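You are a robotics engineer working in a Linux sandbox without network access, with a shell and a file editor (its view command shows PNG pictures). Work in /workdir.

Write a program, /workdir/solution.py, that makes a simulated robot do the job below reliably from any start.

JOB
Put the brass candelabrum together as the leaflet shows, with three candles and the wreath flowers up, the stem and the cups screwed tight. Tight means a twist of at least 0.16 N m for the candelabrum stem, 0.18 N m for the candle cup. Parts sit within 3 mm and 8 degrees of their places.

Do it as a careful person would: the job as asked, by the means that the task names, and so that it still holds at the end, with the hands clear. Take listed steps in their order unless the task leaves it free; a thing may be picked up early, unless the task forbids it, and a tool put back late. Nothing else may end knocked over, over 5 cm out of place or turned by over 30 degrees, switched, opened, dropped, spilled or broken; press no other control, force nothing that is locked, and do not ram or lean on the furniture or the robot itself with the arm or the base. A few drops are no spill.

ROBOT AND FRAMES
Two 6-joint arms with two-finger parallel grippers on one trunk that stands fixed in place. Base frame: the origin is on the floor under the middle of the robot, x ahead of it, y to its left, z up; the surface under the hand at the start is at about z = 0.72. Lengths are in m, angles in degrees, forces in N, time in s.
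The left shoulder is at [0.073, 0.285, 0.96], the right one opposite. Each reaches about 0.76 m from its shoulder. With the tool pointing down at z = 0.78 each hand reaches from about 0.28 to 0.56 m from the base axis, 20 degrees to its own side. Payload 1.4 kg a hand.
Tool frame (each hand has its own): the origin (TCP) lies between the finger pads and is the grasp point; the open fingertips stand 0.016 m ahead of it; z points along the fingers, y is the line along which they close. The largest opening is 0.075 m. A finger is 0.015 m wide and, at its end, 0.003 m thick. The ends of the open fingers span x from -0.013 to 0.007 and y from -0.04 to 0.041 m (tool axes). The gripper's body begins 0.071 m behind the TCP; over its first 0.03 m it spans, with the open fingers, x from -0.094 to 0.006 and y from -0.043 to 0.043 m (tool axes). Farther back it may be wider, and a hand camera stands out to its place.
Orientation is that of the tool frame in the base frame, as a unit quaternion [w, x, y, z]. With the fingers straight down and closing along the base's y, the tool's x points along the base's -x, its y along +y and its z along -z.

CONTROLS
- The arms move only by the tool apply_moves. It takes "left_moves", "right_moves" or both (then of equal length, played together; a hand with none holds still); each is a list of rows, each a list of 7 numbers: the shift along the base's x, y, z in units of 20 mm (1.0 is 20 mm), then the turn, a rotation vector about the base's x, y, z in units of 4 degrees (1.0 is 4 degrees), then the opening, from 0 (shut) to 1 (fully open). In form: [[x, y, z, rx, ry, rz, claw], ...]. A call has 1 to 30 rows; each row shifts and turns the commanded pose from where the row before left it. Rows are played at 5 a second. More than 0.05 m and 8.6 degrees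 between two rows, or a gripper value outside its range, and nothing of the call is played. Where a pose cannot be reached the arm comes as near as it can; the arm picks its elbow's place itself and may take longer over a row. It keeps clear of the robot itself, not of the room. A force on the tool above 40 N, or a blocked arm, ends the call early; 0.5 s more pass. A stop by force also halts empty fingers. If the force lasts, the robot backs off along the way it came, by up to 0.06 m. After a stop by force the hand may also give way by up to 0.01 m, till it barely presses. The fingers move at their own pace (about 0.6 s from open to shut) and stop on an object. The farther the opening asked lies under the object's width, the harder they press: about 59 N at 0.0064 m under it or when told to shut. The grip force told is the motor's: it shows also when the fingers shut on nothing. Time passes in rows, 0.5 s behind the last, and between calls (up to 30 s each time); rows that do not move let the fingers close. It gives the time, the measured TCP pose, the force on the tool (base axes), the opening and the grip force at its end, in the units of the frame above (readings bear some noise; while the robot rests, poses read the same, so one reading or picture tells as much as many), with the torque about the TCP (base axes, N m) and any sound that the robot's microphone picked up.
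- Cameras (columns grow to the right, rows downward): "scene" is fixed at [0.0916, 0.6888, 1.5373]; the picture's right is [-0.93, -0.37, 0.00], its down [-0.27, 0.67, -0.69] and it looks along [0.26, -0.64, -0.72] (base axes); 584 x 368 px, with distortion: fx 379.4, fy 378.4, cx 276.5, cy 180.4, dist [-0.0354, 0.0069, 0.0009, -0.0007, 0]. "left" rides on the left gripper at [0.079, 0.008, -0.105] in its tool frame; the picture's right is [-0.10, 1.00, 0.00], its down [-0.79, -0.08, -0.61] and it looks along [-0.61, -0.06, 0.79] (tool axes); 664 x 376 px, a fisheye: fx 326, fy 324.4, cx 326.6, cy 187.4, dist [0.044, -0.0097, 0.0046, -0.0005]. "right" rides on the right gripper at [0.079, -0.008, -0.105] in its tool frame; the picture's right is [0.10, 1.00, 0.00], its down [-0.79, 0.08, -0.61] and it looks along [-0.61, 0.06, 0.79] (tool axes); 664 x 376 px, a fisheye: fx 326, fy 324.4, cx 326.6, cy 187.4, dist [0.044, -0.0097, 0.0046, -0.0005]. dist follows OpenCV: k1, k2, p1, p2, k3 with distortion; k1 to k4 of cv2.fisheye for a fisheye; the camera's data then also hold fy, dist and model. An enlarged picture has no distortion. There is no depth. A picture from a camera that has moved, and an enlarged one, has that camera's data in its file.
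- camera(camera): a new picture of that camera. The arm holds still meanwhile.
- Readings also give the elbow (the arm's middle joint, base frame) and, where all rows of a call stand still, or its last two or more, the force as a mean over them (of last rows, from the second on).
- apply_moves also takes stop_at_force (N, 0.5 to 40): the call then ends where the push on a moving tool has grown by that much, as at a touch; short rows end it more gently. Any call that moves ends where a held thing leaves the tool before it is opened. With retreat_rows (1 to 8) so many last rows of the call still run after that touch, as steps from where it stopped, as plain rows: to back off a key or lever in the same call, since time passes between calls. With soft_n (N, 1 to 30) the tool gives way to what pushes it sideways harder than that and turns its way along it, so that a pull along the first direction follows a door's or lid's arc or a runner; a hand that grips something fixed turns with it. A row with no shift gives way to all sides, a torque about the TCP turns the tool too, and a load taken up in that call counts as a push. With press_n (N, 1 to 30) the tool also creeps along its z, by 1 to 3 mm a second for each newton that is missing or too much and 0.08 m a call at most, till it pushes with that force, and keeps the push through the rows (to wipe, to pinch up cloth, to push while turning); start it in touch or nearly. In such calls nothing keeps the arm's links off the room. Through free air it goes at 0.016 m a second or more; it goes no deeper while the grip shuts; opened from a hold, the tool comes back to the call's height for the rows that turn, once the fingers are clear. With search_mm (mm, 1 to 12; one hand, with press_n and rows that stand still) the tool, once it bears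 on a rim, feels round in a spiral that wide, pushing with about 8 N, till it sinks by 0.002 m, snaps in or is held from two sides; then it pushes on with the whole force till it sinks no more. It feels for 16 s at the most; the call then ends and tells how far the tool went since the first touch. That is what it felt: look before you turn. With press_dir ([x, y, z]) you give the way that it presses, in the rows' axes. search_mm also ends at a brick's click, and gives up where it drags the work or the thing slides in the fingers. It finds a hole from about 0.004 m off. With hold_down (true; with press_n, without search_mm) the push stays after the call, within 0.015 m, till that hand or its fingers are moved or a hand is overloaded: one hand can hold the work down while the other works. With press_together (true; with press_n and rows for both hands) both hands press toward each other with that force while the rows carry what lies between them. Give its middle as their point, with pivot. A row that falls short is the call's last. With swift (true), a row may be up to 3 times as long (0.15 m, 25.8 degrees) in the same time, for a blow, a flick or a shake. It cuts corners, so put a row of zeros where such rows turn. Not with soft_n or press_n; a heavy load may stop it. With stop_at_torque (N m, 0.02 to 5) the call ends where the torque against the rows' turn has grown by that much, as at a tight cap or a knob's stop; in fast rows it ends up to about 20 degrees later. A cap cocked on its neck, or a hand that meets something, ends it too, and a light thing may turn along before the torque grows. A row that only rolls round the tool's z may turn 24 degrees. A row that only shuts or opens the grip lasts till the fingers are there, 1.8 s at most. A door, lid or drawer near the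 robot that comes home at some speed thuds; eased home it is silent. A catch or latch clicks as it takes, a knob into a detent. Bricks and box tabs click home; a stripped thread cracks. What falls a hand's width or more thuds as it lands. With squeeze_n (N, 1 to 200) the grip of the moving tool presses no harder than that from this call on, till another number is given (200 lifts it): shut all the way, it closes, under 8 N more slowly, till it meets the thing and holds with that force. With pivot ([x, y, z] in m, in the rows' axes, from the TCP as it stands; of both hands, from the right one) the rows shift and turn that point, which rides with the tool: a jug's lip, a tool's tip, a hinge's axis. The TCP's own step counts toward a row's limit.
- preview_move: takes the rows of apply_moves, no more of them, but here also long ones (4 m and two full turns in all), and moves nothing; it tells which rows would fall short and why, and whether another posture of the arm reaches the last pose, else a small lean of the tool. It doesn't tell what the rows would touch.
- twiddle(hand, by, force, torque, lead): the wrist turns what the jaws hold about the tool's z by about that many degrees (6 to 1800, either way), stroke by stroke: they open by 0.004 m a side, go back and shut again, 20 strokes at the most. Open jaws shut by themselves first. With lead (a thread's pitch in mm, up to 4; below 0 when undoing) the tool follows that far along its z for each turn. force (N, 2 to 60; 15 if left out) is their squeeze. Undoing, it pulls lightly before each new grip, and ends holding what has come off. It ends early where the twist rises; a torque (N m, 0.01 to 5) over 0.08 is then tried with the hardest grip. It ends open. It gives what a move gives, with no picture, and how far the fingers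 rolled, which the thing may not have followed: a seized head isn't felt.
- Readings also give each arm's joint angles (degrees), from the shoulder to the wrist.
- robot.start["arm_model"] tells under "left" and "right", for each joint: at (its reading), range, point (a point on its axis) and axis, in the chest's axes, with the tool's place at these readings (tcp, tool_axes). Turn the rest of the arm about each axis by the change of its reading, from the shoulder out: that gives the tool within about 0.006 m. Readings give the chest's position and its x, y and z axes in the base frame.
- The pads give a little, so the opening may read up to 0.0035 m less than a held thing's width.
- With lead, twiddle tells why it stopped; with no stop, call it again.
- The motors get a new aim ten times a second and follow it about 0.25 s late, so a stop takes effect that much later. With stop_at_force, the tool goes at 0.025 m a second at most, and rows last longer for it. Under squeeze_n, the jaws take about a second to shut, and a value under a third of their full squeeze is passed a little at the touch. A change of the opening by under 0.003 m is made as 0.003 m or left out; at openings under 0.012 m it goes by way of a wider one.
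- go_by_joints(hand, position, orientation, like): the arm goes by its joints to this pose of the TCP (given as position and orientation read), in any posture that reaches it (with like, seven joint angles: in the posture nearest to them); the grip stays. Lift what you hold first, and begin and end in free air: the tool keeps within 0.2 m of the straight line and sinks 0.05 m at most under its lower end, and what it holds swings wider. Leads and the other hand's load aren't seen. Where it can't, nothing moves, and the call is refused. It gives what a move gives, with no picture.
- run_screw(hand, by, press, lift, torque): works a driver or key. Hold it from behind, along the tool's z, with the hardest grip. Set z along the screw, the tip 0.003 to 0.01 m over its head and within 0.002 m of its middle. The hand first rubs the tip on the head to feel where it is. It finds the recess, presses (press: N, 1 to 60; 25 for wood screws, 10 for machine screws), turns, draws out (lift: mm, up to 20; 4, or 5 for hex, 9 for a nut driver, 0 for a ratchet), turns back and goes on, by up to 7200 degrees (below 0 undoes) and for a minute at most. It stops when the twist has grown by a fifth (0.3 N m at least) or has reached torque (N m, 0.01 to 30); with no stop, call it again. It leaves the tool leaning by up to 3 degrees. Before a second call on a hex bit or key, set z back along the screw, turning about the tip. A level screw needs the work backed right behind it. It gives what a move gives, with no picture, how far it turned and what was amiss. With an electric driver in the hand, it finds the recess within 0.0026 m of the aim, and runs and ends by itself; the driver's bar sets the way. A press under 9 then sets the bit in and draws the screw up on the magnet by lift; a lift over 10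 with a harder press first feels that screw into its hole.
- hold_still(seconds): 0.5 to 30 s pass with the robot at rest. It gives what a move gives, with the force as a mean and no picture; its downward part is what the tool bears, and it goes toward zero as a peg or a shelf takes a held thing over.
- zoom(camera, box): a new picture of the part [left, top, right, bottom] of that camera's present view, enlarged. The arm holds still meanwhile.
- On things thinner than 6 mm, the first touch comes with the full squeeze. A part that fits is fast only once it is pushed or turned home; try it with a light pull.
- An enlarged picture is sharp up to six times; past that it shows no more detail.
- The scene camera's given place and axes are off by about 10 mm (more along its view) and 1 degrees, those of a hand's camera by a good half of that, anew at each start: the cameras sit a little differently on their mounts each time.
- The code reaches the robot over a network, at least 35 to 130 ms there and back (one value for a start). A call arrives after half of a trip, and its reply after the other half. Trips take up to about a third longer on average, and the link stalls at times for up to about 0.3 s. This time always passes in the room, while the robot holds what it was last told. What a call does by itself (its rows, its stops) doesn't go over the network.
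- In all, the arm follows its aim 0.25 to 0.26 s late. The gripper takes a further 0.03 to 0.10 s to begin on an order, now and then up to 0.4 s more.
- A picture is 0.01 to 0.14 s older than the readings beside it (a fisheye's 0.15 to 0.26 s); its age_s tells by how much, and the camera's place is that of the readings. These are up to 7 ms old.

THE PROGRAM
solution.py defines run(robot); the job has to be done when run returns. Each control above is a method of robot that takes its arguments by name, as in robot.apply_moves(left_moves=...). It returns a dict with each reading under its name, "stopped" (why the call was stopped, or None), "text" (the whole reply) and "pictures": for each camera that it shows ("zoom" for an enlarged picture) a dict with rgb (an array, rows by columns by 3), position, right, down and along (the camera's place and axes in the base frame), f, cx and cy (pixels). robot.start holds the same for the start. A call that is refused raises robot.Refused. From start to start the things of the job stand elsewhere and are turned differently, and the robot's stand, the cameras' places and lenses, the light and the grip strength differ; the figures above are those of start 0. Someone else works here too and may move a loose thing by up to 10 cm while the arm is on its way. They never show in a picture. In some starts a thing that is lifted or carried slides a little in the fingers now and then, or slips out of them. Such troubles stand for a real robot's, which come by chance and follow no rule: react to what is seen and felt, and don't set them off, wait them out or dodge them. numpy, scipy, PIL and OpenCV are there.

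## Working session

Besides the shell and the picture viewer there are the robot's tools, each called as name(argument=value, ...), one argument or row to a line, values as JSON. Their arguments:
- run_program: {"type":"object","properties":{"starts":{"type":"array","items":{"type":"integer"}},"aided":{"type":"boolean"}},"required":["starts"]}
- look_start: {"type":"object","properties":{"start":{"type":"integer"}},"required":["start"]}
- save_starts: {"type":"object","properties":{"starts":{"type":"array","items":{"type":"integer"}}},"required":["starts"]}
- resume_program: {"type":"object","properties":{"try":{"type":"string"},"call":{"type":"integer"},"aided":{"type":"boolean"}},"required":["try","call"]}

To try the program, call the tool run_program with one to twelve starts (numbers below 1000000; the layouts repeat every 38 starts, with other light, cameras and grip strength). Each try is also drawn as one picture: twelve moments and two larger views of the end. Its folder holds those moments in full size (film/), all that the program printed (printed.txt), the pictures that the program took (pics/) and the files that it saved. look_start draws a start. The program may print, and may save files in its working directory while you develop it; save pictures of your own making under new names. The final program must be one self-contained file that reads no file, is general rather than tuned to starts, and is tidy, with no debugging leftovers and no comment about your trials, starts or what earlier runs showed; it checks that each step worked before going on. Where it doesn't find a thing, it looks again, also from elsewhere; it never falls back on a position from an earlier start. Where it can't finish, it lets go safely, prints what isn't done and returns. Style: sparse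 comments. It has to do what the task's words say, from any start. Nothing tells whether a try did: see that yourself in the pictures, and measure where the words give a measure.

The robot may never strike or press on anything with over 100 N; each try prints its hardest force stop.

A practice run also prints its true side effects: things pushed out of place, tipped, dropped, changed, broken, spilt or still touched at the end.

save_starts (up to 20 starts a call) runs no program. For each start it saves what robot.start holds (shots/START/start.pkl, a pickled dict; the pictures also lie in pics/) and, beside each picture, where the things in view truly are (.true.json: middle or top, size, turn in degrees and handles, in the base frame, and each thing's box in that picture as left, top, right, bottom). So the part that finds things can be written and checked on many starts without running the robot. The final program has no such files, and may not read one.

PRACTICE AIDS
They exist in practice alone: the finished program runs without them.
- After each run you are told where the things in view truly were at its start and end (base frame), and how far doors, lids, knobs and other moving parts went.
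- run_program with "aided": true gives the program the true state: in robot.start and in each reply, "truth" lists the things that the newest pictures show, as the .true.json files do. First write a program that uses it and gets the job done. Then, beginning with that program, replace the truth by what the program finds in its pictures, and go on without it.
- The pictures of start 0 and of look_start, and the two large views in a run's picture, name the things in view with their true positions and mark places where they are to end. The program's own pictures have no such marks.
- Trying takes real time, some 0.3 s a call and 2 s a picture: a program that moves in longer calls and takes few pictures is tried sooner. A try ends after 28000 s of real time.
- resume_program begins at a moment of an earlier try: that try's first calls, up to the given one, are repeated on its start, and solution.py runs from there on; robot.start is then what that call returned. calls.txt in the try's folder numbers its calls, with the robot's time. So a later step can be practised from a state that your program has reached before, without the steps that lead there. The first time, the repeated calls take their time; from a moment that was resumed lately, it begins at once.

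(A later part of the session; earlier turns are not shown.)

```bash
cd /workdir && cat src/g_job.py
```

```text
# ---------------------------------------------------------------- the job

STEPS = [("foot", 0), ("stem", 0), ("wreath", 0), ("cross", 0), ("pan", 1), ("pan", -1), ("pan", 0),
         ("cup", 0), ("cup", 1), ("cup", -1), ("candle", 1), ("candle", -1), ("candle", 0)]
HEIGHTS = {"stem": 0.024, "wreath": 0.006, "cross": 0.097, "pan": 0.117, "cup": 0.12, "candle": 0.134}
THREEFOLD = ("pan", "cup", "candle")
SLIDE = {"stem": 0.008, "wreath": 0.008, "cross": 0.031, "pan": 0.009, "cup": 0.004, "candle": 0.022}
SHORT = {"stem": 0.004, "wreath": 0.004, "cross": 0.0, "pan": 0.002, "cup": 0.004, "candle": 0.0}
KNOBS = {"stem": (0.076, 0.026), "cup": (0.034, 0.0296)}
PITCH = 0.00125
RUN_UP = 900 * DEG


def seat(kind, stud):
    """Where a part belongs: in the frame of the foot or, on an outer stud, in that of the cross arm."""
    return X * SPAN * stud + Z * (HEIGHTS[kind] - 0.121 * abs(stud))


def upright(rot):
    return swing(rot[:, 2], Z) @ rot


class Job(Hands):
    def __init__(self, robot):
        super().__init__(robot)
        self.foot = self.site = self.hidden = self.edge = self.wall = None
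        self.mounted, self.done = {}, set()
        self.turned = collections.defaultdict(float)

    @property
    def step(self):
        return next((step for step in STEPS if step not in self.done), None)

    # -- the room

    def explore(self):
        """Calibrates the arms and finds the things on the table."""
        for arm in self.arms:
            arm.follow(arm.sweep(PARK))
        arms = {arm.hand: arm for arm in self.arms}
        seen = {arm.hand: survey(arm) for arm in self.arms}
        self.hidden = {hand: own_fingers(views) for hand, views in seen.items()}
        views = seen["left"] + seen["right"]
        points, *doubt = calibrate(arms, views, self.hidden)
        self.fixtures.append(leaflet(points))
        scan = Scan(views, self.hidden, doubt=0.002)
        recalibrate(arms, views, [part for part in scan.parts(COUNTS) if part.kind not in ("wreath", "pan") and not scan.propped(part)], *doubt)
        keep(views, "survey")
        self.take_in(Scan(views, self.hidden))

    def take_in(self, scan, perched=None):
        known = [part for part in self.parts if part in (self.foot, perched, *self.mounted.values())]
        wanted = {kind: n - sum(part.kind == kind for part in known) for kind, n in COUNTS.items()}
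        self.parts = known + scan.parts(wanted, known, [solid for solid in self.fixtures if solid.round])
        self.foot = next((part for part in self.parts if part.kind == "foot"), None)
        self.clutter = scan.clutter(self.parts)
        holders = scan.holders([part for part in self.parts if part not in known])
        self.fixtures += [new for new in holders if distance(np.r_[new.centre[:2], TABLE + 0.004], self.fixtures) > 0]
        if self.edge is None and self.parts:
            edges = scan.near_edge()
            self.edge, self.wall = max(edges), min(edges) + 0.385
            self.fixtures += surroundings(edges, self.parts)
        log("scene", [(part.kind, np.round(part.middle, 3).tolist(), round(angle(part.axis, Z) / DEG)) for part in self.parts], self.edge, self.wall)

    def look_again(self):
        """Looks over the table from new places, and finds the candelabrum and the loose parts anew."""
        views = []
        for arm in self.arms:
            if arm.part:
                self.park(arm)
        for arm in (arm for arm in self.arms if not arm.part):
            self.park(arm.other)
            arm.grip(OPENING)
            for q in np.clip(SURVEY + self.rng.normal(0, 3 * DEG, SURVEY.shape), LOW + 4 * DEG, HIGH - 4 * DEG):
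                solids, skin = self.solids(arm), hand_skin(OPENING)
                if clearance(arm, q, solids, skin) > 0.02 and arm.chain.pose(q)[0][2] > TABLE + 0.13 and route(arm, q, solids, skin) is not None:
                    self.travel(arm, q, rest=2)
                    views.append(arm.look())
            self.park(arm)
        keep(views, "again")
        if len(views) < 4:
            raise Trouble("the hands find no places to look from")
        if self.foot and all(arm.part is not self.foot for arm in self.arms):
            self.find_candelabrum(Scan(views, self.hidden))
        if all(arm.part is None for arm in self.arms):
            perched = self.perched(*self.step) if self.site and self.step else None
            screens = [piece for part in self.mounted.values() if part.kind != "wreath" for piece in part.pieces()]
            self.take_in(Scan(views, self.hidden, screens), perched)

    def perched(self, kind, stud):
        """The part that was last known over this seat, if it has stayed there; it counts as put on if it sits."""
        place = self.place_of(kind, stud)
        for part in [part for part in self.loose(kind) if norm((part.p - place)[:2]) < 0.07 and part.p[2] > place[2] - 0.02]:
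            part.p, part.rot = place, upright(part.rot)
            with contextlib.suppress(Lost):
                if self.sits(self.viewer(part, stud), part, stud):
                    self.mounted[kind, stud] = part
                return part
        return None

    def loose(self, kind):
        return [part for part in self.parts if part.kind == kind and part not in self.mounted.values()]

    def find_candelabrum(self, scan):
        guesses = sorted([*scan.guesses("foot", False), *scan.guesses("wreath", False)], key=lambda pair: -pair[0])
        spins = sorted(YAWS[9:27], key=abs) if self.cross else [0.0]
        others = [part for part in self.mounted.values() if part.kind == "wreath"]
        home, best = self.built(), (0.3, None)
        for p, spin in itertools.product([self.foot.p] + [guess.p for _, guess in guesses[:3]], spins):
            self.stand(np.r_[p[:2], TABLE], np.eye(3), turn(Z * spin) @ upright(home[-1].rot))
            built = self.built()
            score = fit(built, scan.nearest(built[0]), [self.steadiness(0.006, 0.1)], others, 0.008, 7).shares.mean()
            if score > best[0]:
                best = score, built
            if score > 0.6:
                break
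        log("candelabrum", round(best[0], 2), best[1] and (best[1][0].p - home[0].p) * 1e3)
        built = best[1] or home
        self.stand(built[0].p, built[0].rot, built[-1].rot)
        self.site = Part("foot", self.foot.p)
        if best[1] is None:
            raise Lost("the candelabrum is not to be seen")

    # -- the candelabrum

    @property
    def cross(self):
        return self.mounted.get(("cross", 0))

    def base(self, stud):
        return self.cross if stud else self.foot

    def place_of(self, kind, stud=0):
        return self.base(stud).p + self.base(stud).rot @ seat(kind, stud)

    def mouth(self, kind, stud):
        """Where a part first meets its stud or cup."""
        return self.place_of(kind, stud) + self.base(stud).axis * (SLIDE[kind] + SHORT[kind])

    def stand(self, p, rot, cross_rot=None):
        """Notes the pose of the foot and the turn of the cross arm; what is on them follows."""
        self.foot.p, self.foot.rot = p, rot
        for (kind, stud), part in self.mounted.items():
            part.p = self.place_of(kind, stud)
            part.rot = self.base(stud).rot if kind != "cross" else part.rot if cross_rot is None else cross_rot

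    def built(self, without=None):
        """The foot and, once it is on, the cross arm, each as one part with the brass and wax that it bears."""
        shapes = {self.foot: [*SHAPES["foot"]], self.cross: [*SHAPES["cross"]]}
        for (kind, stud), part in self.mounted.items():
            if kind not in ("wreath", "cross") and part is not without:
                shapes[self.base(stud)] += [piece + seat(kind, stud) for piece in SHAPES[kind]]
        return [Part(base.kind, base.p, base.rot, shape) for base, shape in shapes.items() if base]

    def steadiness(self, shift, spin):
        """The covariance of the built parts; the cross arm rocks on the stem until the middle cup is tight."""
        trunk, *crown = self.built()
        spread = spread_of(shift, min(shift, 0.002), 0.005, 1e-3)
        if not crown:
            return spread
        link = np.eye(12)
        link[6:, :6], link[6:9, 3:6] = np.eye(6), -skew(crown[0].middle - trunk.middle)
        return link @ linalg.block_diag(spread, spread_of(4e-4, 3e-4, 0.01 if ("cup", 0) in self.done else 0.035, spin)) @ link.T

    def close_up(self, arm, part):
        if part.kind == "wreath":
            return arm.zoom(part.middle, SIZES["wreath"] + 0.015)
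        return arm.zoom(part.at(min(part.height / 4, 0.02)) + (self.foot.p - part.p) * [0.2, 0.2, 0], max(SIZES[part.kind] + 0.005, 0.06))

    def measure(self, arm, part, stud, views=None, doubt=1.0):
        """Finds the candelabrum and a part near it in close-ups; returns the covariance of their offset."""
        views = views or [self.close_up(hand, part) for hand in self.arms]
        keep(views, part.kind)
        loose = leeway([1e-5 if v.hand == arm.hand else 1.3e-3 for v in views])
        wreath, held = part.kind == "wreath", arm.part is part
        built, seen = self.built(part), part.copy()
        brass = (self.foot, *self.mounted.values(), part)
        others = [other for other in self.parts if other not in brass or other.kind == "wreath"]
        spreads = [spread_of(0.003, 0.003, 0.05, 0.1 if part.kind == "cross" else 1e-3), self.steadiness(0.002 * doubt, 0.05)]
        if wreath:
            match = seek(built, views, spreads[1:], others, loose)
            for v in views:
                v.p, v.rot = v.fitted
            flowers = fit_flowers(seen, views, spread_of(0.004, 0.002, 0.04, 1) if held else spread_of(0.005, 0.001, 0.01, 1))
            shares, offset = [flowers / 8, *match.shares], np.zeros((3, 3))
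        else:
            if held:
                tool = linalg.block_diag(arm.rot, arm.rot)
                spreads[0] = tool * np.square([3e-3 * doubt, 4e-4, 3e-3 * doubt, 0.015, 0.08, 0.015]) @ tool.T
            match = seek([seen, *built], views, spreads, others, loose, [0, len(built)])
            base, effect = built[abs(stud)], np.zeros((3, len(match.covariance)))
            effect[:, :6] = np.c_[np.eye(3), -skew(seen.p - seen.middle)]
            effect[:, 6 + 6 * abs(stud):][:, :6] = -np.c_[np.eye(3), -skew(seen.p - base.middle)]
            shares, offset = match.shares, effect @ match.covariance @ effect.T
        log("  measure", part.kind, len(views), np.round(shares, 2), round(match.surprise, 1), "sd", np.round(np.sqrt(np.diag(offset)) * 1e3, 1), "hold", np.round((seen.middle - part.middle) @ arm.rot * 1e3, 1), np.round(turn_of(swing(part.axis, seen.axis)) @ arm.rot / DEG, 1), "base", np.round((built[0].at(0.1) - self.foot.at(0.1)) * 1e3, 1), self.cross and np.round(turn_of(self.cross.rot.T @ built[-1].rot) / DEG, 1))
        if max(shares[1:]) < 0.4:
            raise Lost("the candelabrum is not where it was")
        self.stand(built[0].p, built[0].rot, built[-1].rot)
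        if stud:
            self.stand(self.foot.p + built[1].p - self.cross.p, self.foot.rot)
        if shares[0] < 0.35:
            return np.eye(3)
        part.p, part.rot = seen.p, seen.rot
        if held:
            arm.hold = seen.within(*arm.pose)
        return offset

    def second_view(self, arm, part, stud, weak):
        """Sets the other hand's camera to look at a seat, across the direction that is least known."""
        skip = [self.foot, part] + [other for key, other in self.mounted.items() if key[1] == stud or key[0] == "cross"]
        if part.kind == "wreath":
            return self.watch(arm.other, self.place_of("wreath") + FLOWERS, (46, 62), skip[:2])
        points = np.vstack([ring(self.mouth(part.kind, stud) + Z * h, Z, 0.016, 4) for h in (-0.012, 0.004, 0.016)])
        row = (self.cross or part).rot[:, 0] * (part.kind != "stem")
        before = unit(part.p - arm.other.camera()[0])

        def awkward(along):
            same = np.maximum(along @ before, 0) ** 16
            return 3 * (along @ weak) ** 2 + 0.7 * (1 - np.abs(along @ arm.rot[:, 1])) - 1.5 * along[:, 2] + 2 * (along @ row) ** 6 + 2 * same

        self.watch(arm.other, points, (10, 50), skip, awkward)

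    def locate(self, arm, part, stud, within=0.0006):
        """Looks from more and more places, till it is known well enough where a part is against its seat."""
        self.stand(self.site.p, self.site.rot)
        views, weak = [self.close_up(arm, part)], unit(part.p - arm.camera()[0])
        for _ in range(3):
            self.second_view(arm, part, stud, weak)
            views.append(self.close_up(arm.other, part))
            variances, ways = np.linalg.eigh(self.measure(arm, part, stud, views))
            if variances[-1] < within ** 2:
                self.site.p = np.r_[(self.site.p + self.foot.at(0.1 if self.mounted else 0))[:2] / 2, (self.site.p + self.foot.p)[2] / 2]
                break
            weak = ways[:, -1] if variances[-1] < 1 else weak
        if variances[-1] > 0.003 ** 2:
            raise Lost(f"the {part.kind} is not to be seen at its place")
        return views

    def viewer(self, part, stud):
        """Sets the nearer hand to look at a seat, and returns it."""
        arm = min(self.arms, key=lambda arm: norm(arm.chain.points[0] - part.p))
        self.second_view(arm.other, part, stud, np.zeros(3))
        return arm

    def sits(self, arm, part, stud, views=None):
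        """Whether a part that has been let go is seen in its place, or on its thread."""
        def home():
            off = part.p - self.place_of(part.kind, stud)
            log("  sits", part.kind, off * 1e3, round(angle(part.axis, Z) / DEG, 1))
            return (norm(off[:2]) < (0.002 if part.kind == "wreath" else 0.003) and off[2] < (0.006 if part.kind in KNOBS else 0.003)
                    and angle(part.axis, self.base(stud).axis) < 7 * DEG)

        if np.trace(self.measure(arm, part, stud, views)) < 0.001 ** 2 and home():
            return True
        self.locate(arm, part, stud, 0.0008)
        return home()

    def confirm(self, arm, kind, stud, views=None):
        """Checks that a part is still in its place; if not, its step is to be done again."""
        part = self.mounted.pop((kind, stud))
        self.done.remove((kind, stud))
        if not self.sits(arm, part, stud, views):
            raise Lost(f"the {kind} has left its place")
        self.mounted[kind, stud] = part
        self.done.add((kind, stud))

    # -- where to build

    def spots(self, part, radius):
        """Free places on the table, with how free each is."""
        xs, ys = np.arange(self.edge + radius + 0.01, self.wall - radius, 0.01), np.arange(-0.4, 0.4, 0.01)
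        grid = np.stack(np.meshgrid(xs, ys, TABLE), -1).reshape(-1, 3)
        solids = self.fixtures + self.clutter + [s for other in self.parts if other is not part for s in solids_of(other)]
        room = np.minimum(distance(grid + Z * 0.004, solids, radius + 0.04), distance(grid + Z * 0.03, solids, radius + 0.04))
< truncated lines 277-350 >
...(arm, other=PARK), hand_skin(GRIPS[part.kind].opening), extra).argmin()
        self.park(arm.other)
        self.withdraw(arm)
        self.set_down(arm, Part(part.kind, places[k], rots[k]))

    def restage(self, part, p, rot, extra, rise, more=()):
        """A plan to lay a part down where it can be gripped so as to bring it to one of the poses."""
        flat = lies(part)
        model = Part(part.kind, Z * (TABLE + flat * POSES[part.kind, flat][0]), lying(0) if flat else np.eye(3))
        tool_p, tool_rot, against = grasps(model)
        usable = np.flatnonzero(np.isfinite(against) & (np.abs(tool_rot[:, 0, 1]) < 0.01) & (tool_rot[:, 1, 1] > (-1.1 if flat else 0)) & (np.abs(tool_rot[:, 2, 1]) < 0.3))
        skin = hand_skin(GRIPS[part.kind].opening)
        found = []
        for arm, k in itertools.product(self.arms, usable):
            hold, solids = model.within(tool_p[k], tool_rot[k]), self.solids(arm, [part], PARK)
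            after = against[k] + rate(arm, *tool_for(hold, p, rot), solids, skin, extra, rise).min()
            if np.isfinite(after):
                places, rots, cramped = self.rests(part, flat)
                wide = skin + [0, 0, 0, 0.003] * (skin[:, 3:] > 0.0025)
                cost = rate(arm, *tool_for(hold, places, rots), [*solids, *more], wide, after + cramped, most=60)
                found += [(cost[j], places[j], rots[j]) for j in np.flatnonzero(np.isfinite(cost))]
        if not found:
            return None
        cost, places, rots = (np.array(a) for a in zip(*sorted(found, key=lambda f: f[0])[:300]))
        if flat:
            part.rot = swing(lying(np.arctan2(part.axis[1], part.axis[0]))[:, 2], part.axis) @ lying(np.arctan2(part.axis[1], part.axis[0]))
        return self.plan(part, places, rots, 1.5 * cost)

    def make_room(self):
        """Moves the small parts that would be hard to get at once the cross arm is on."""
        crown = drum(self.foot.at(0.06), self.foot.at(0.135), SPAN + 0.027)
        for part in [part for part in self.parts if part.kind in ("pan", "cup") and norm((part.p - self.foot.p)[:2]) < 0.25]:
            if self.grip_plan(part, [crown]).cost > min(self.grip_plan(part).cost + 1.5, 9):
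                plan = self.restage(part, *self.goals(part.kind, 0), [crown])
                log("room", part.kind, part.p, plan and plan.goal.p)
                if plan and self.pick(plan.arm, part, plan.hold):
                    self.set_down(plan.arm, plan.goal)

    def fetch(self, kind, stud):
        """Picks up a loose part of a kind; returns the arm that holds it."""
        for attempt in range(8):
            goals = self.goals(kind, stud)
            loose = [part for part in self.loose(kind) if norm(part.p - self.place_of(kind, stud)) < 0.04] or self.loose(kind)
            if not loose:
                raise Lost(f"no loose {kind} is to be seen")
            plans = [(plan.cost, True, plan, part) for part in loose if (plan := self.plan(part, *goals))]
            if kind != "cross" and (not plans or attempt == 0 and min(plan[0] for plan in plans) > 2.5):
                plans += [(plan.cost + 0.5, False, plan, part) for part in loose if (plan := self.restage(part, *goals))]
            plans = plans or [(plan.cost, False, plan, part) for part in loose if (plan := self.grip_plan(part)).cost < np.inf]
            if not plans:
                raise Trouble(f"neither hand can bring a {kind} to its place")
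            _, direct, plan, part = min(plans, key=lambda plan: plan[0])
            log("plan" if direct else "restage", kind, stud, [round(plan[0], 2) for plan in plans], plan.arm.hand, plan.goal and (plan.goal.p, plan.goal.axis))
            if self.pick(plan.arm, part, plan.hold):
                if direct:
                    return plan.arm
                if plan.goal is None:
                    return self.hand_over(plan.arm)
                self.set_down(plan.arm, plan.goal)
        raise Trouble(f"the {kind} could not be picked up")

    # -- fitting together

    def carry(self, arm, p, **options):
        """Moves the held part, upright, in a straight line."""
        arm.move(*tool_for(arm.hold, p, upright(arm.part.rot)), **options)

    def lay_wreath(self, arm):
        """Centres the held wreath just above the foot."""
        wreath = arm.part
        self.locate(arm, wreath, 0)
        for attempt in range(16):
            aim = self.place_of("wreath") + Z * SHORT["wreath"]
            self.carry(arm, aim, step=0.004, rest=1)
            if norm((wreath.p - aim)[:2]) < 0.0007 + 5e-5 * attempt and abs(wreath.p[2] - aim[2]) < 0.0025:
                self.measure(arm, wreath, 0)
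                log("  wreath", attempt, (wreath.p - self.place_of("wreath")) * 1e3)
                if norm((wreath.p - self.place_of("wreath"))[:2]) < 0.0012:
                    return

    def insert(self, arm, kind, stud):
        """Lowers the held part onto its stud or into its cup again and again; returns whether it went in."""
        part, bias = arm.part, np.zeros(3)
        rocks = kind == "pan" and stud != 0

        def offset():
            seen = np.trace(self.measure(arm, part, stud, doubt=0.4)) < 0.003 ** 2
            return part.p - self.mouth(kind, stud) if seen else np.zeros(3)

        for attempt in range(24):
            if attempt % 6 == 0:
                views = self.locate(arm, part, stud, 0.0012 if kind == "candle" else 0.0006)
                if kind == "cup":
                    self.confirm(arm, "pan", stud, views)
            elif rocks:
                offset()
            aim = self.mouth(kind, stud) - bias
            level = self.cross.p[2] + 0.007 if rocks else aim[2]
            self.carry(arm, aim + Z * 0.003, step=0.003, rest=1)
            self.carry(arm, np.r_[aim[:2], level - (0.0095 if rocks else 0.006)], step=0.0015, rest=1, free=False)
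            off = offset()
            log("  peck", np.round(bias[:2] * 1e3, 1), np.round(off * 1e3, 1), arm.force)
            bias[:2] += np.clip(off[:2], -0.003, 0.003) / min(attempt + 3, 5)
            for _ in range(3):
                if off[2] > -0.0022 or norm(off[:2]) > 0.006:
                    break
                self.carry(arm, np.r_[part.p[:2], level - SLIDE[kind]], step=0.002, rest=1, free=False, push=-2 * Z * (kind != "pan"))
                off = offset()
                log("  down", np.round(off * 1e3, 1), arm.force)
                if off[2] < -max(0.3 * SLIDE[kind], 0.0025) and norm(off[:2]) < 0.005:
                    return True
            self.carry(arm, np.r_[part.p[:2], max(aim[2], level) + 0.007], step=0.004, rest=1)
        return False

    def stroke_for(self, kind, stud, gap):
        """The arm and the lean of its hand that turn a part farthest at a time, and both ends of the stroke."""
        p = np.tile(self.place_of(kind, stud) + Z * KNOBS[kind][0], (72, 1))
        skin = hand_skin(gap) + [0, 0, 0, 0.003]
        choices = []
        for arm, lean in itertools.product(self.arms, np.array([0, 10, 20]) * DEG):
            yaws = np.arange(-180, 180, 5) * DEG - arm.side * arm.chain.solve(p[0], downward(0))[0][0]
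            solids = self.solids(arm, [self.mounted[kind, stud]], PARK)
            runs, count = ndimage.label(np.isfinite(rate(arm, p, downward(yaws, lean), solids, skin, rise=0.03)))
            for span in (yaws[runs == k + 1] for k in range(count)):
                trim = max(np.ptp(span) - 190 * DEG, 0) / 2
                if np.ptp(span) > 44 * DEG:
                    choices.append((np.ptp(span) - 1.8 * trim - 4 * lean, arm, lean, span[-1] - trim, span[0] + trim))
        if not choices:
            raise Trouble(f"neither hand can turn the {kind}")
        return max(choices, key=lambda choice: choice[0])[1:]

    def screw(self, kind, stud):
        """Runs a part down its thread with a light grip, then turns it against its stop till it gives no more."""
        key = kind, stud
        height, width = KNOBS[kind]
        gap = width + 0.014
        arm, lean, first, last = self.stroke_for(kind, stud, gap)
        log("screw", kind, stud, arm.hand, round(first / DEG), round(last / DEG), round(lean / DEG))

        def knob():
            return self.place_of(kind, stud) + Z * (height + max(SHORT[kind] - self.turned[key] / (2 * np.pi) * PITCH, 0))

        def roll(start, end, step, press=0.0, **options):
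            yaws = np.linspace(start, end, int(abs(end - start) / step) + 2)[1:]
            stopped = arm.follow(arm.solve(np.tile(knob(), (len(yaws), 1)), downward(yaws, lean))[0], push=-press * Z, **options)
            middle = (start + end) / 2
            return stopped, middle + wrap(np.arctan2(-arm.rot[1, 0], -arm.rot[0, 0]) - middle)

        def clasp(force):
            arm.grip(0, force)
            arm.wait(2)
            if abs(arm.gap - width) > 0.004:
                del self.mounted[key], self.turned[key]
                raise Lost(f"the {kind} is not on its stud")

        self.park(arm.other)
        arm.grip(gap)
        self.travel(arm, arm.solve(knob() + Z * 0.03, downward(first, lean))[0], rest=2)
        arm.move(knob(), downward(first, lean), step=0.012, rest=1)
        press, twist = (2, 0.28) if stud else (14, 0.36)
        firm, yaw = 0, first
        while firm < (1 if self.turned[key] > RUN_UP else 3):
            if self.turned[key] > 8 * 2 * np.pi:
                del self.mounted[key], self.turned[key]
                raise Trouble(f"the {kind} turns without getting tight")
            clasp(20)
            stopped, end = roll(yaw, last, 7 * DEG, free=False, stop_at_torque=0.1)
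            self.turned[key], yaw = self.turned[key] + yaw - end, end
            log("  stroke", bool(stopped), round(self.turned[key] / DEG), arm.gap, arm.torque, arm.force, np.round((arm.p - knob()) * 1e3, 1))
            for _ in range(4 if stopped else 0):
                if yaw - last < 17 * DEG:
                    arm.grip(gap)
                    _, yaw = roll(yaw, min(first, last + 70 * DEG), 7 * DEG)
                clasp(50)
                roll(yaw, yaw - 0.4 * DEG, 0.12 * DEG, press, free=False)
                before = arm.p
                stopped, end = roll(yaw - 0.4 * DEG, yaw - 15 * DEG, DEG, press, free=False, stop_at_torque=twist)
                gain, yaw = yaw - end, end
                self.turned[key] += gain
                dragged = bool(stud) and norm((arm.p - before)[:2]) > 0.005
                log("  tighten", bool(stopped), round(gain / DEG, 1), arm.gap, arm.torque, arm.force, np.round((arm.p - before) * 1e3, 1))
                if not stopped:
                    arm.follow(arm.q, free=False)
                if dragged or gain < 5 * DEG:
                    firm += 3 if dragged else 1
                    break
            arm.grip(gap)
            if firm < (1 if self.turned[key] > RUN_UP else 3):
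                _, yaw = roll(yaw, first, 7 * DEG)
        self.withdraw(arm)

    def put_on(self, kind, stud):
        """Brings a part to its seat and lets it go; returns whether it sits."""
        arm = next((arm for arm in self.arms if arm.part), None) or self.fetch(kind, stud)
        part, goals = arm.part, self.goals(kind, stud)
        self.park(arm.other)
        self.bring(arm, self.goal_for(arm, *goals), goals[-1])
        self.carry(arm, self.mouth(kind, stud) + Z * (0 if kind == "wreath" else 0.01), step=0.012, rest=1)
        if kind in ("pan", "cup"):
            arm.grip(0, 60)
        if kind == "wreath":
            self.lay_wreath(arm)
        elif not self.insert(arm, kind, stud):
            self.put_aside(arm)
            raise Trouble(f"the {kind} does not go on")
        self.let_go(arm)
        part.p, part.rot = np.r_[part.p[:2], self.place_of(kind, stud)[2]], upright(part.rot)
        if kind not in KNOBS and not self.sits(arm, part, stud):
            return False
        self.mounted[kind, stud] = part
        self.stand(self.site.p, self.site.rot)
        return True

    def install(self, kind, stud):
        if kind == "foot":
            self.set_foot()
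            self.site = Part(kind, self.foot.p)
            return
        if kind in ("stem", "cross") and (kind, stud) not in self.mounted and not any(arm.part for arm in self.arms):
            self.make_room()
        if (kind, stud) not in self.mounted and not any(self.put_on(kind, stud) for _ in range(5)):
            raise Trouble(f"the {kind} does not come to sit in its place")
        if kind in KNOBS:
            self.screw(kind, stud)

    # -- the whole

    def inspect(self):
        for stud in (1, -1, 0):
            self.confirm(self.viewer(self.mounted["candle", stud], stud), "candle", stud)

    def recover(self):
        """Gets both hands clear after a setback."""
        for arm in self.arms:
            arm.resync()
            with contextlib.suppress(Lost):
                arm.wait()
            if not arm.part and not arm.opening:
                arm.grip(arm.gap + 0.014)
            if clearance(arm, arm.q, self.solids(arm), hand_skin(arm.gap, arm.hold)) < 0.015:
                self.withdraw(arm)

    def work(self, refused):
        stale = any(sum(part.kind == kind for part in self.parts) < n for kind, n in COUNTS.items())
        for _ in range(len(STEPS) + 16):
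            try:
                for arm in self.arms:
                    if arm.part and (arm.part.kind != self.step[0] or self.setbacks > 1):
                        self.put_aside(arm)
                if stale:
                    self.look_again()
                stale, step = False, self.step
                if self.foot is None:
                    raise Lost("the foot is not to be seen")
                if step is None:
                    return self.inspect()
                self.install(*step)
                self.done.add(step)
                self.setbacks = 0
                log("== done", step)
            except (Trouble, refused) as trouble:
                log("!! setback", self.step, trouble)
                stale, self.setbacks = True, self.setbacks + 1
                if self.setbacks > 4:
                    raise
                self.recover()

    def finish(self, refused):
        """Puts back what is still held and takes the hands clear."""
        with contextlib.suppress(Trouble, refused):
            self.recover()
        for arm in self.arms:
            with contextlib.suppress(Trouble, refused):
                if arm.part:
                    self.put_aside(arm)
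            with contextlib.suppress(Trouble, refused):
                self.park(arm)


def run(robot):
    job = Job(robot)
    try:
        job.explore()
        job.work(robot.Refused)
    except (Trouble, robot.Refused) as trouble:
        print(f"Stopped: {trouble}.")
    job.finish(robot.Refused)
    left = [kind for kind, stud in STEPS if (kind, stud) not in job.done]
    print("Not done: " + ", ".join(left) + "." if left else "The candelabrum is put together.")
```

```bash
cd /workdir && sed -n 275,352p src/g_job.py
```

```text
        solids = self.fixtures + self.clutter + [s for other in self.parts if other is not part for s in solids_of(other)]
        room = np.minimum(distance(grid + Z * 0.004, solids, radius + 0.04), distance(grid + Z * 0.03, solids, radius + 0.04))
        return grid[room > radius], room[room > radius] - radius

    def stud_cost(self, p):
        """How ill places suit a stud: for reach, and for what stands or lies around them."""
        small = [part for part in self.parts if part.kind in THREEFOLD]
        reach = np.array([norm((p - arm.chain.points[0])[..., :2]) for arm in self.arms])
        supplier = int(sum(part.p[1] for part in small) < 0)
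        cost = np.maximum(reach.min(0) / 0.04 - 10.5, 0) ** 2 + np.maximum(reach[supplier] / 0.08 - 5.5, 0) ** 2
        cost += np.maximum(8 - p[..., 0] / 0.04, 0) ** 2 + np.maximum(3 - (self.wall - p[..., 0]) / 0.04, 0) ** 2
        for part in small:
            cost += np.maximum((3.4 if part.kind == "candle" else 2.4) - norm((p - part.middle)[..., :2]) / 0.04, 0) ** 2 / 2
        return cost

    def cross_cost(self, p):
        return sum(self.stud_cost(p[..., None, :] + s * SPAN * heading(YAWS)) for s in (1, -1))

    def set_foot(self):
        """Moves the foot to where both hands can work on it, unless it is there."""
        for _ in range(4):
            spots, free = self.spots(self.foot, SIZES["foot"] + 0.008)
            spots, free = np.vstack([self.foot.p, spots]), np.r_[0.01, free]
            reach = np.max([norm((spots - arm.chain.points[0])[:, :2]) for arm in self.arms], 0)
            cost = 2 * self.stud_cost(spots) + self.cross_cost(spots).min(1) + np.maximum(reach / 0.04 - 11, 0) ** 2 + np.maximum(1 - free / 0.025, 0)
            best = 1 + np.argsort(cost[1:])[:30]
            log("spot", np.round(spots[0], 3), round(cost[0], 1), np.round(spots[best[:1]], 3), cost[best[:1]])
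            arm = next((arm for arm in self.arms if arm.part), None)
            if not arm and cost[0] < cost.min() + 1.5:
                return
            p, rot = spots[best].repeat(12, 0), np.tile(turn(np.outer(YAWS[::3], Z)), (len(best), 1, 1))
            if not arm:
                plan = self.plan(self.foot, p, rot, cost[best].repeat(12))
                if plan is None:
                    return
                if not self.pick(plan.arm, self.foot, plan.hold):
                    continue
                arm = plan.arm
            self.set_down(arm, self.goal_for(arm, p, rot, cost[best].repeat(12), 0.04))
            return self.refine(arm, self.foot)
        raise Trouble("the foot could not be picked up")

    # -- fetching

    def goals(self, kind, stud):
        """The poses in which a part may be brought to its seat, their extra costs and the height it comes from."""
        rot = turn(np.outer(YAWS, Z))
        p = np.tile(self.place_of(kind, stud) + Z * SHORT[kind], (len(rot), 1))
        return p, rot, self.cross_cost(self.foot.p) if kind == "cross" else 0.0, 0.135 if kind == "wreath" else 0.02 + SLIDE[kind]

    def goal_for(self, arm, p, rot, extra, rise):
        """The best of the poses for the part as it is held; if there is none, the part is put back."""
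        kind = arm.part.kind
        cost = rate(arm, *tool_for(arm.hold, p, rot), self.solids(arm, other=PARK), hand_skin(GRIPS[kind].release) - [0, 0, 0, 0.002], extra, rise)
        if not np.isfinite(cost.min()):
            self.put_aside(arm)
            raise Trouble(f"the {kind} can't be brought to its place as it is held")
        return Part(kind, p[cost.argmin()], rot[cost.argmin()])

    def rests(self, part, flat, n=500):
        """Random poses of a part at rest on free places of the table, and how cramped each is."""
        spots, free = self.spots(part, SIZES[part.kind] + 0.008)
        if not len(spots):
            raise Trouble(f"there is no room for the {part.kind}")
        at = self.rng.integers(len(spots), size=n)
        rots = turn(np.outer(self.rng.uniform(-np.pi, np.pi, n), Z)) @ (lying(0) if flat else np.eye(3))
        places = spots[at] + flat * (Z * POSES[part.kind, flat][0] - rots[:, :, 2] * part.height / 2)
        return places, rots, 0.5 * np.maximum(1 - free[at] / 0.03, 0) ** 2

    def put_aside(self, arm):
        """Lays the held part back where it came from, or else on a free place of the table."""
        part, origin = arm.part, arm.origin
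        choices = [(origin.p[None], origin.rot[None], [9 if part.kind == "candle" or origin.p[2] > TABLE + 0.03 else -2])]
        choices += [self.rests(part, flat, 1500) for kind, flat in POSES if kind == part.kind != "cross"]
        places, rots, extra = (np.concatenate(a) for a in zip(*choices))
        k = rate(arm, *tool_for(arm.hold, places, rots), self.solids(arm, other=PARK), hand_skin(GRIPS[part.kind].opening), extra).argmin()
        self.park(arm.other)
        self.withdraw(arm)
```

```bash
cd /workdir && cat src/f_hands.py
```

```text
# ---------------------------------------------------------------- handling

Grip = collections.namedtuple("Grip", "height width force opening release")
GRIPS = {
    "foot": Grip(0.041, 0.008, 60, 0.028, 0.02), "stem": Grip(0.036, 0.029, 60, 0.044, 0.041),
    "wreath": Grip(0.01, 0.02, 8, 0.04, 0.028), "cross": Grip(0.013, 0.026, 60, 0.046, 0.038),
    "pan": Grip(0.012, 0.0515, 22, 0.068, 0.065), "cup": Grip(0.023, 0.028, 22, 0.043, 0.039),
    "candle": Grip(0.08, 0.022, 18, 0.04, 0.034),
}
WREATH_WALL = 0.046
YAWS = np.arange(-180, 180, 10) * DEG
Plan = collections.namedtuple("Plan", "cost arm hold goal")


def grasps(part):
    """Tool poses that grip a part across its axis, and what speaks against each."""
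    slant = 2.0 if inverted(part) else 0.0 if lies(part) else 0.3
    part = flipped(part) if inverted(part) else part
    frame = part.rot
    if part.kind != "cross" and part.axis[2] < 0.98:
        frame = np.c_[unit(Z - part.axis * part.axis[2]), unit(np.cross(part.axis, Z)), part.axis]
    spins = np.array([0, np.pi]) if part.kind == "cross" else YAWS
    tilts = np.arange(-150, 151, 5 if lies(part) or part.kind == "cross" else 10) * DEG
    spin, tilt = (a.ravel() for a in np.meshgrid(spins, tilts))
    rot = frame @ downward(spin, tilt)
    keep = (rot[:, 2, 2] < -np.cos(61 * DEG)) & (np.abs(rot[:, 2, 1]) < np.sin(36 * DEG))
    rot, tilt = rot[keep], tilt[keep]
    p = np.tile(part.at(GRIPS[part.kind].height), (len(rot), 1))
    if part.kind == "wreath":
        p = np.vstack([p + s * WREATH_WALL * rot[:, :, 1] for s in (1, -1)])
        rot, tilt = np.vstack([rot @ turn(X * s * 14 * DEG) for s in (1, -1)]), np.r_[tilt, tilt]
        p = p - 0.007 * rot[:, :, 2]
    tips = hand_skin(GRIPS[part.kind].width + 0.006)
    floor = max(TABLE, part.p[2] + {"pan": -0.001, "foot": 0.0265}.get(part.kind, -1))
    lift = np.maximum(floor + 0.0005 - p[:, 2] - (rot[:, 2] @ tips[tips[:, 2] > 0, :3].T).min(1), 0)
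    roll = np.abs(rot[:, 2, 1])
    against = 2 * roll + 4 * roll ** 2 + 30 * lift + slant * np.abs(tilt)
    return p - rot[:, :, 2] * (lift / -rot[:, 2, 2])[:, None], rot, np.where(lift < 0.009, against, np.inf)


def tool_for(hold, p, rot):
    """The tool poses that bring a held part to the given poses."""
    tool = rot @ hold.rot.T
    return p - tool @ hold.p, tool


class Hands:
    """Both arms, with what is known of the things around them."""

    def __init__(self, robot):
        self.arms = left, right = Arm(robot, "left"), Arm(robot, "right")
        left.other, right.other = right, left
        self.parts, self.fixtures, self.clutter = [], [], []
        self.rng = np.random.default_rng(0)
        self.setbacks = 0

    def solids(self, arm, skip=(), other=None):
        parts = [solid for part in self.parts if part not in (*skip, arm.part) for solid in solids_of(part)]
        return self.fixtures + self.clutter + parts + arm_solids(arm.other, other)

    def travel(self, arm, goal, rest=1):
        if np.abs(goal - arm.q).max() < 2 * DEG:
            return
        stops = route(arm, goal, self.solids(arm), hand_skin(arm.gap, arm.hold))
        if stops is None:
            raise Trouble(f"the {arm.hand} arm finds no clear way")
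        pace = 0.6 if arm.part and arm.part.kind == "foot" else 1.0
        path = np.vstack([arm.sweep(b, a, pace) for a, b in zip([arm.q, *stops], stops)])
        stopped = arm.follow(path, rest=rest)
        if stopped:
            raise Trouble(f"the {arm.hand} arm was {stopped}")

    def park(self, arm):
        self.travel(arm, PARK, rest=0)

    def watch(self, arm, points, elevations, skip=(), prefer=None):
        """Brings a hand's camera to where it sees the points, if it can."""
        solids, skin = self.solids(arm), hand_skin(arm.gap, arm.hold)
        working = [solid._replace(centre=solid.centre + Z * rise) for solid in arm_solids(arm.other) for rise in (-0.04, 0.045)]
        q, along, cost = viewpoints(arm, points.mean(0), solids + working, skin, elevations, self.rng)
        if not len(q):
            return
        p, rot = arm.chain.pose(q)
        cost = cost + 3 * (1 - in_sight(p + rot @ arm.eye, points, self.solids(arm, skip))) + 0.05 * norm(q - arm.q)
        for k in np.argsort(cost + (prefer(along) if prefer else 0))[:3]:
            if route(arm, q[k], solids, skin) is not None:
                log("  watch", arm.hand, np.round(along[k], 2), round(cost[k], 2))
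                return self.travel(arm, q[k], rest=2)

    def plan(self, part, p, rot, extra=0.0, rise=0.04):
        """The cheapest way to grip a part and bring it to one of the given poses, or None."""
        plans = []
        tool_p, tool_rot, against = grasps(part)
        against = against + 0.4 * self.setbacks * self.rng.random(len(against))
        for arm in self.arms:
            cost = rate(arm, tool_p, tool_rot, self.solids(arm, other=PARK), hand_skin(GRIPS[part.kind].opening), against, most=1000)
            holds = {}
            for k in np.argsort(cost)[:np.isfinite(cost).sum()]:
                hold = part.within(tool_p[k], tool_rot[k])
                holds.setdefault((*np.round(hold.axis * 30), round(hold.p[1] / 0.04)), (cost[k], hold))
            if not holds:
                continue
            holds = list(holds.values())
            tools = [np.concatenate(a) for a in zip(*[tool_for(hold, p, rot) for _, hold in holds])]
            before = np.concatenate([np.broadcast_to(c + extra, len(p)) for c, _ in holds])
            cost = rate(arm, *tools, self.solids(arm, [part], PARK), hand_skin(GRIPS[part.kind].release), before, rise)
            k, j = divmod(cost.argmin(), len(p))
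            if np.isfinite(cost.min()):
                plans.append(Plan(cost.min(), arm, holds[k][1], Part(part.kind, p[j], rot[j])))
        return min(plans, key=lambda plan: plan.cost, default=None)

    def grip_plan(self, part, more=()):
        """The cheapest way to grip a part, wherever it is to go."""
        p, rot, against = grasps(part)
        skin = hand_skin(GRIPS[part.kind].opening)
        cost = np.array([rate(arm, p, rot, [*self.solids(arm, other=PARK), *more], skin, against) for arm in self.arms])
        side, k = divmod((cost + 0.4 * self.setbacks * self.rng.random(cost.shape)).argmin(), len(p))
        return Plan(cost[side, k], self.arms[side], part.within(p[k], rot[k]), None)

    def refine(self, arm, part):
        """Corrects the pose of a part that is at rest; one that may have tipped is looked at from more sides."""
        radius = SIZES[part.kind] + 0.015
        near = [other for other in self.parts if other is not part and norm(other.p - part.p) < 0.2]
        views = [arm.zoom(part.middle, radius)]
        score, seen = best_pose(part, views, near)
        if part.kind in ("wreath", "pan", "cup") and 0.2 < score < 0.78 + inverted(seen):
            points = ring(part.middle + Z * 0.008, Z, radius / 2, 6)
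            for _ in range(2):
                before = unit([part.middle - v.p for v in views])
                self.watch(arm, points, (45, 70) if part.kind == "wreath" else (30, 50), [part],
                           lambda along: 2 * (np.maximum(along @ before.T, 0) ** 2).sum(1))
                views.append(arm.zoom(part.middle, radius))
            score, seen = best_pose(seen, views, near)
        keep(views, "refine")
        log("  refine", part.kind, len(views), round(score, 2), (seen.middle - part.middle) * 1e3, np.round(seen.axis, 2))
        if score < (0.4 if len(views) == 1 else 0.5):
            raise Lost(f"the {part.kind} is not where it was")
        part.p, part.rot = seen.p, seen.rot

    def pick(self, arm, part, hold):
        """Grips and lifts a part; returns False if it lies so differently that a new plan is needed."""
        self.park(arm.other)
        arm.grip(GRIPS[part.kind].opening)
        p, rot = tool_for(hold, part.p, part.rot)
        top = max(piece[:, 2].max() for piece in part.pieces())
        for rise in (np.clip(top + 0.026 - p[2], 0.04, 0.07), 0.04):
            q, room = arm.solve(p + Z * rise, rot)
            if room > DEG and clearance(arm, q, self.solids(arm), hand_skin(arm.gap)) > 0.002:
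                break
        self.travel(arm, q, rest=2)
        before = part.copy()
        self.refine(arm, part)
        if norm(part.middle - before.middle) > 0.006 or angle(part.axis, before.axis) > 10 * DEG:
            return False
        self.travel(arm, q, rest=2)
        p, rot = tool_for(hold, part.p, swing(before.axis, part.axis) @ before.rot if part.kind != "cross" else part.rot)
        if arm.line(p, rot) is None:
            return False
        arm.origin = part.copy()
        self.seize(arm, part, hold, p - Z * 0.004 * inverted(part), rot)
        arm.follow(arm.solve(p + np.outer([0.008, 0.016, 0.024, 0.032, 0.04], Z), np.tile(rot, (5, 1, 1)))[0], rest=1)
        return True

    def seize(self, arm, part, hold, p, rot):
        """Moves the open hand to a pose, shuts it on a part and notes how that is held."""
        grip = GRIPS[part.kind]
        for _ in range(3):
            if arm.move(p, rot, step=0.012, rest=1) or norm(arm.p - p) > 0.009:
                raise Lost(f"the hand met something on its way to the {part.kind}")
            log("pick", part.kind, arm.hand, (arm.p - p) * 1e3, "tilt", np.round(angle(hold.axis, -Z) / DEG), hold.p)
            if norm(arm.p - p) < 0.0025:
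                break
        arm.grip(0, grip.force)
        arm.wait(3)
        log("  gap", arm.gap, arm.grip_force)
        if not -0.004 < arm.gap - grip.width < (0.011 if part.kind == "wreath" else 0.004):
            raise Lost(f"the fingers missed the {part.kind}")
        seen = part.within(*arm.pose)
        spin = swing(seen.axis, seen.axis * [1, part.kind == "wreath", 1])
        centre = seen.at(grip.height) * [1, 0, 1] + Y * hold.at(grip.height)[1]
        arm.part, arm.hold = part, Part(part.kind, centre - spin @ seen.axis * grip.height, spin @ seen.rot)

    def meeting(self, giver, taker, n=50000):
        """A hold for the taker, a posture for the giver that offers it, and the one that the taker sets out from."""
        part, model = giver.part, Part(giver.part.kind, Z)
        p, rot, against = grasps(model)
        k = self.rng.choice(np.flatnonzero(np.isfinite(against) & (rot[:, 2, 2] < -0.9)), n)
        at = self.rng.uniform([0.26, -0.2, 0.92], [0.46, 0.2, 1.12], (n, 3))
        turned = swing(Z, self.rng.normal(Y * taker.side, 0.5, (n, 3))) @ turn(Z * self.rng.uniform(-np.pi, np.pi, (n, 1)))
        tool_p, tool_rot = at + np.einsum("nij,nj->ni", turned, p[k] - model.p), turned @ rot[k]
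        give, give_room = giver.solve(*tool_for(giver.hold, at, turned))
        take, take_room = taker.solve(np.array([tool_p, tool_p - 0.05 * tool_rot[:, :, 2]]), tool_rot)
        usable = np.flatnonzero(np.minimum(give_room, take_room.min(0)) > 6 * DEG)
        cost = strain(give, give_room) + strain(take, take_room).max(0) + 3 * against[k]
        choices = []
        for j in usable[np.argsort(cost[usable])][:600]:
            free = clearance(taker, take[:, j], self.solids(taker, [part], give[j]), hand_skin(GRIPS[part.kind].opening))
            if free[0] > -0.008 and free[1] > 0.008 and clearance(giver, give[j], self.solids(giver), hand_skin(giver.gap, giver.hold)) > 0.02:
                choices.append((cost[j] - 200 * min(free[0], 0.002), j))
        log("  meeting", len(usable), len(choices), min(choices, default=0))
        if not choices:
            raise Trouble(f"the {part.kind} can't be passed from hand to hand")
        j = min(choices)[1]
        return model.within(p[k[j]], rot[k[j]]), give[j], take[1, j]

    def hand_over(self, giver):
        """Passes the held part to the other hand, which takes it from its upper side; returns that arm."""
        part, taker = giver.part, giver.other
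        hold, give, take = self.meeting(giver, taker)
        self.travel(giver, give, rest=2)
        taker.grip(GRIPS[part.kind].opening)
        self.travel(taker, take, rest=2)
        views = [arm.zoom(part.middle, SIZES[part.kind] + 0.015) for arm in (taker, giver)]
        keep(views, "over")
        if seek([part], views, [spread_of(0.003, 0.003, 0.08, 0.08)], loose=leeway([1e-5, 0.002])).shares[0] < 0.35:
            raise Lost(f"the {part.kind} is not to be seen in the hand")
        log("  over", (part.within(*giver.pose).p - giver.hold.p) * 1e3, part.within(*giver.pose).axis)
        self.seize(taker, part, hold, *tool_for(hold, part.p, part.rot))
        taker.origin = giver.origin
        self.let_go(giver)
        taker.wait()
        return taker

    def bring(self, arm, goal, rise):
        """Carries the held part to above its goal."""
        q, room = arm.solve(*tool_for(arm.hold, goal.p + Z * rise, goal.rot))
        if room < -DEG:
            raise Trouble(f"the {arm.hand} arm can't bring the {goal.kind} to its place")
        self.travel(arm, q)

    def let_go(self, arm):
        part, arm.part, arm.hold = arm.part, None, None
        arm.follow(arm.q, free=False)
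        arm.grip(max(GRIPS[part.kind].release, arm.gap + 0.008))
        self.withdraw(arm)

    def withdraw(self, arm):
        """Takes the hand up and away from what is near its fingers."""
        p, rot = arm.pose
        ways = []
        for way, far in itertools.product((Z, unit(Z - rot[:, 2]), -rot[:, 2]), (0.045, 0.025)):
            path = arm.line(p + way * far, rot, 0.012)
            if path is not None:
                free = np.minimum(clearance(arm, path, self.solids(arm), hand_skin(arm.gap, arm.hold)), 0.012)
                ways.append((-free.mean() - 0.1 * far, len(ways), path))
        if ways:
            arm.follow(min(ways)[2], rest=1)

    def set_down(self, arm, goal):
        part = arm.part
        self.bring(arm, goal, 0.035)
        arm.move(*tool_for(arm.hold, goal.p + Z * 0.006, goal.rot), step=0.01)
        arm.move(*tool_for(arm.hold, goal.p - Z * 0.002, goal.rot), step=0.004, rest=1, free=False)
        rest = Part(part.kind, [*part.p[:2], goal.p[2]], swing(part.axis, goal.axis) @ part.rot)
        self.let_go(arm)
        part.p, part.rot = rest.p, rest.rot
```

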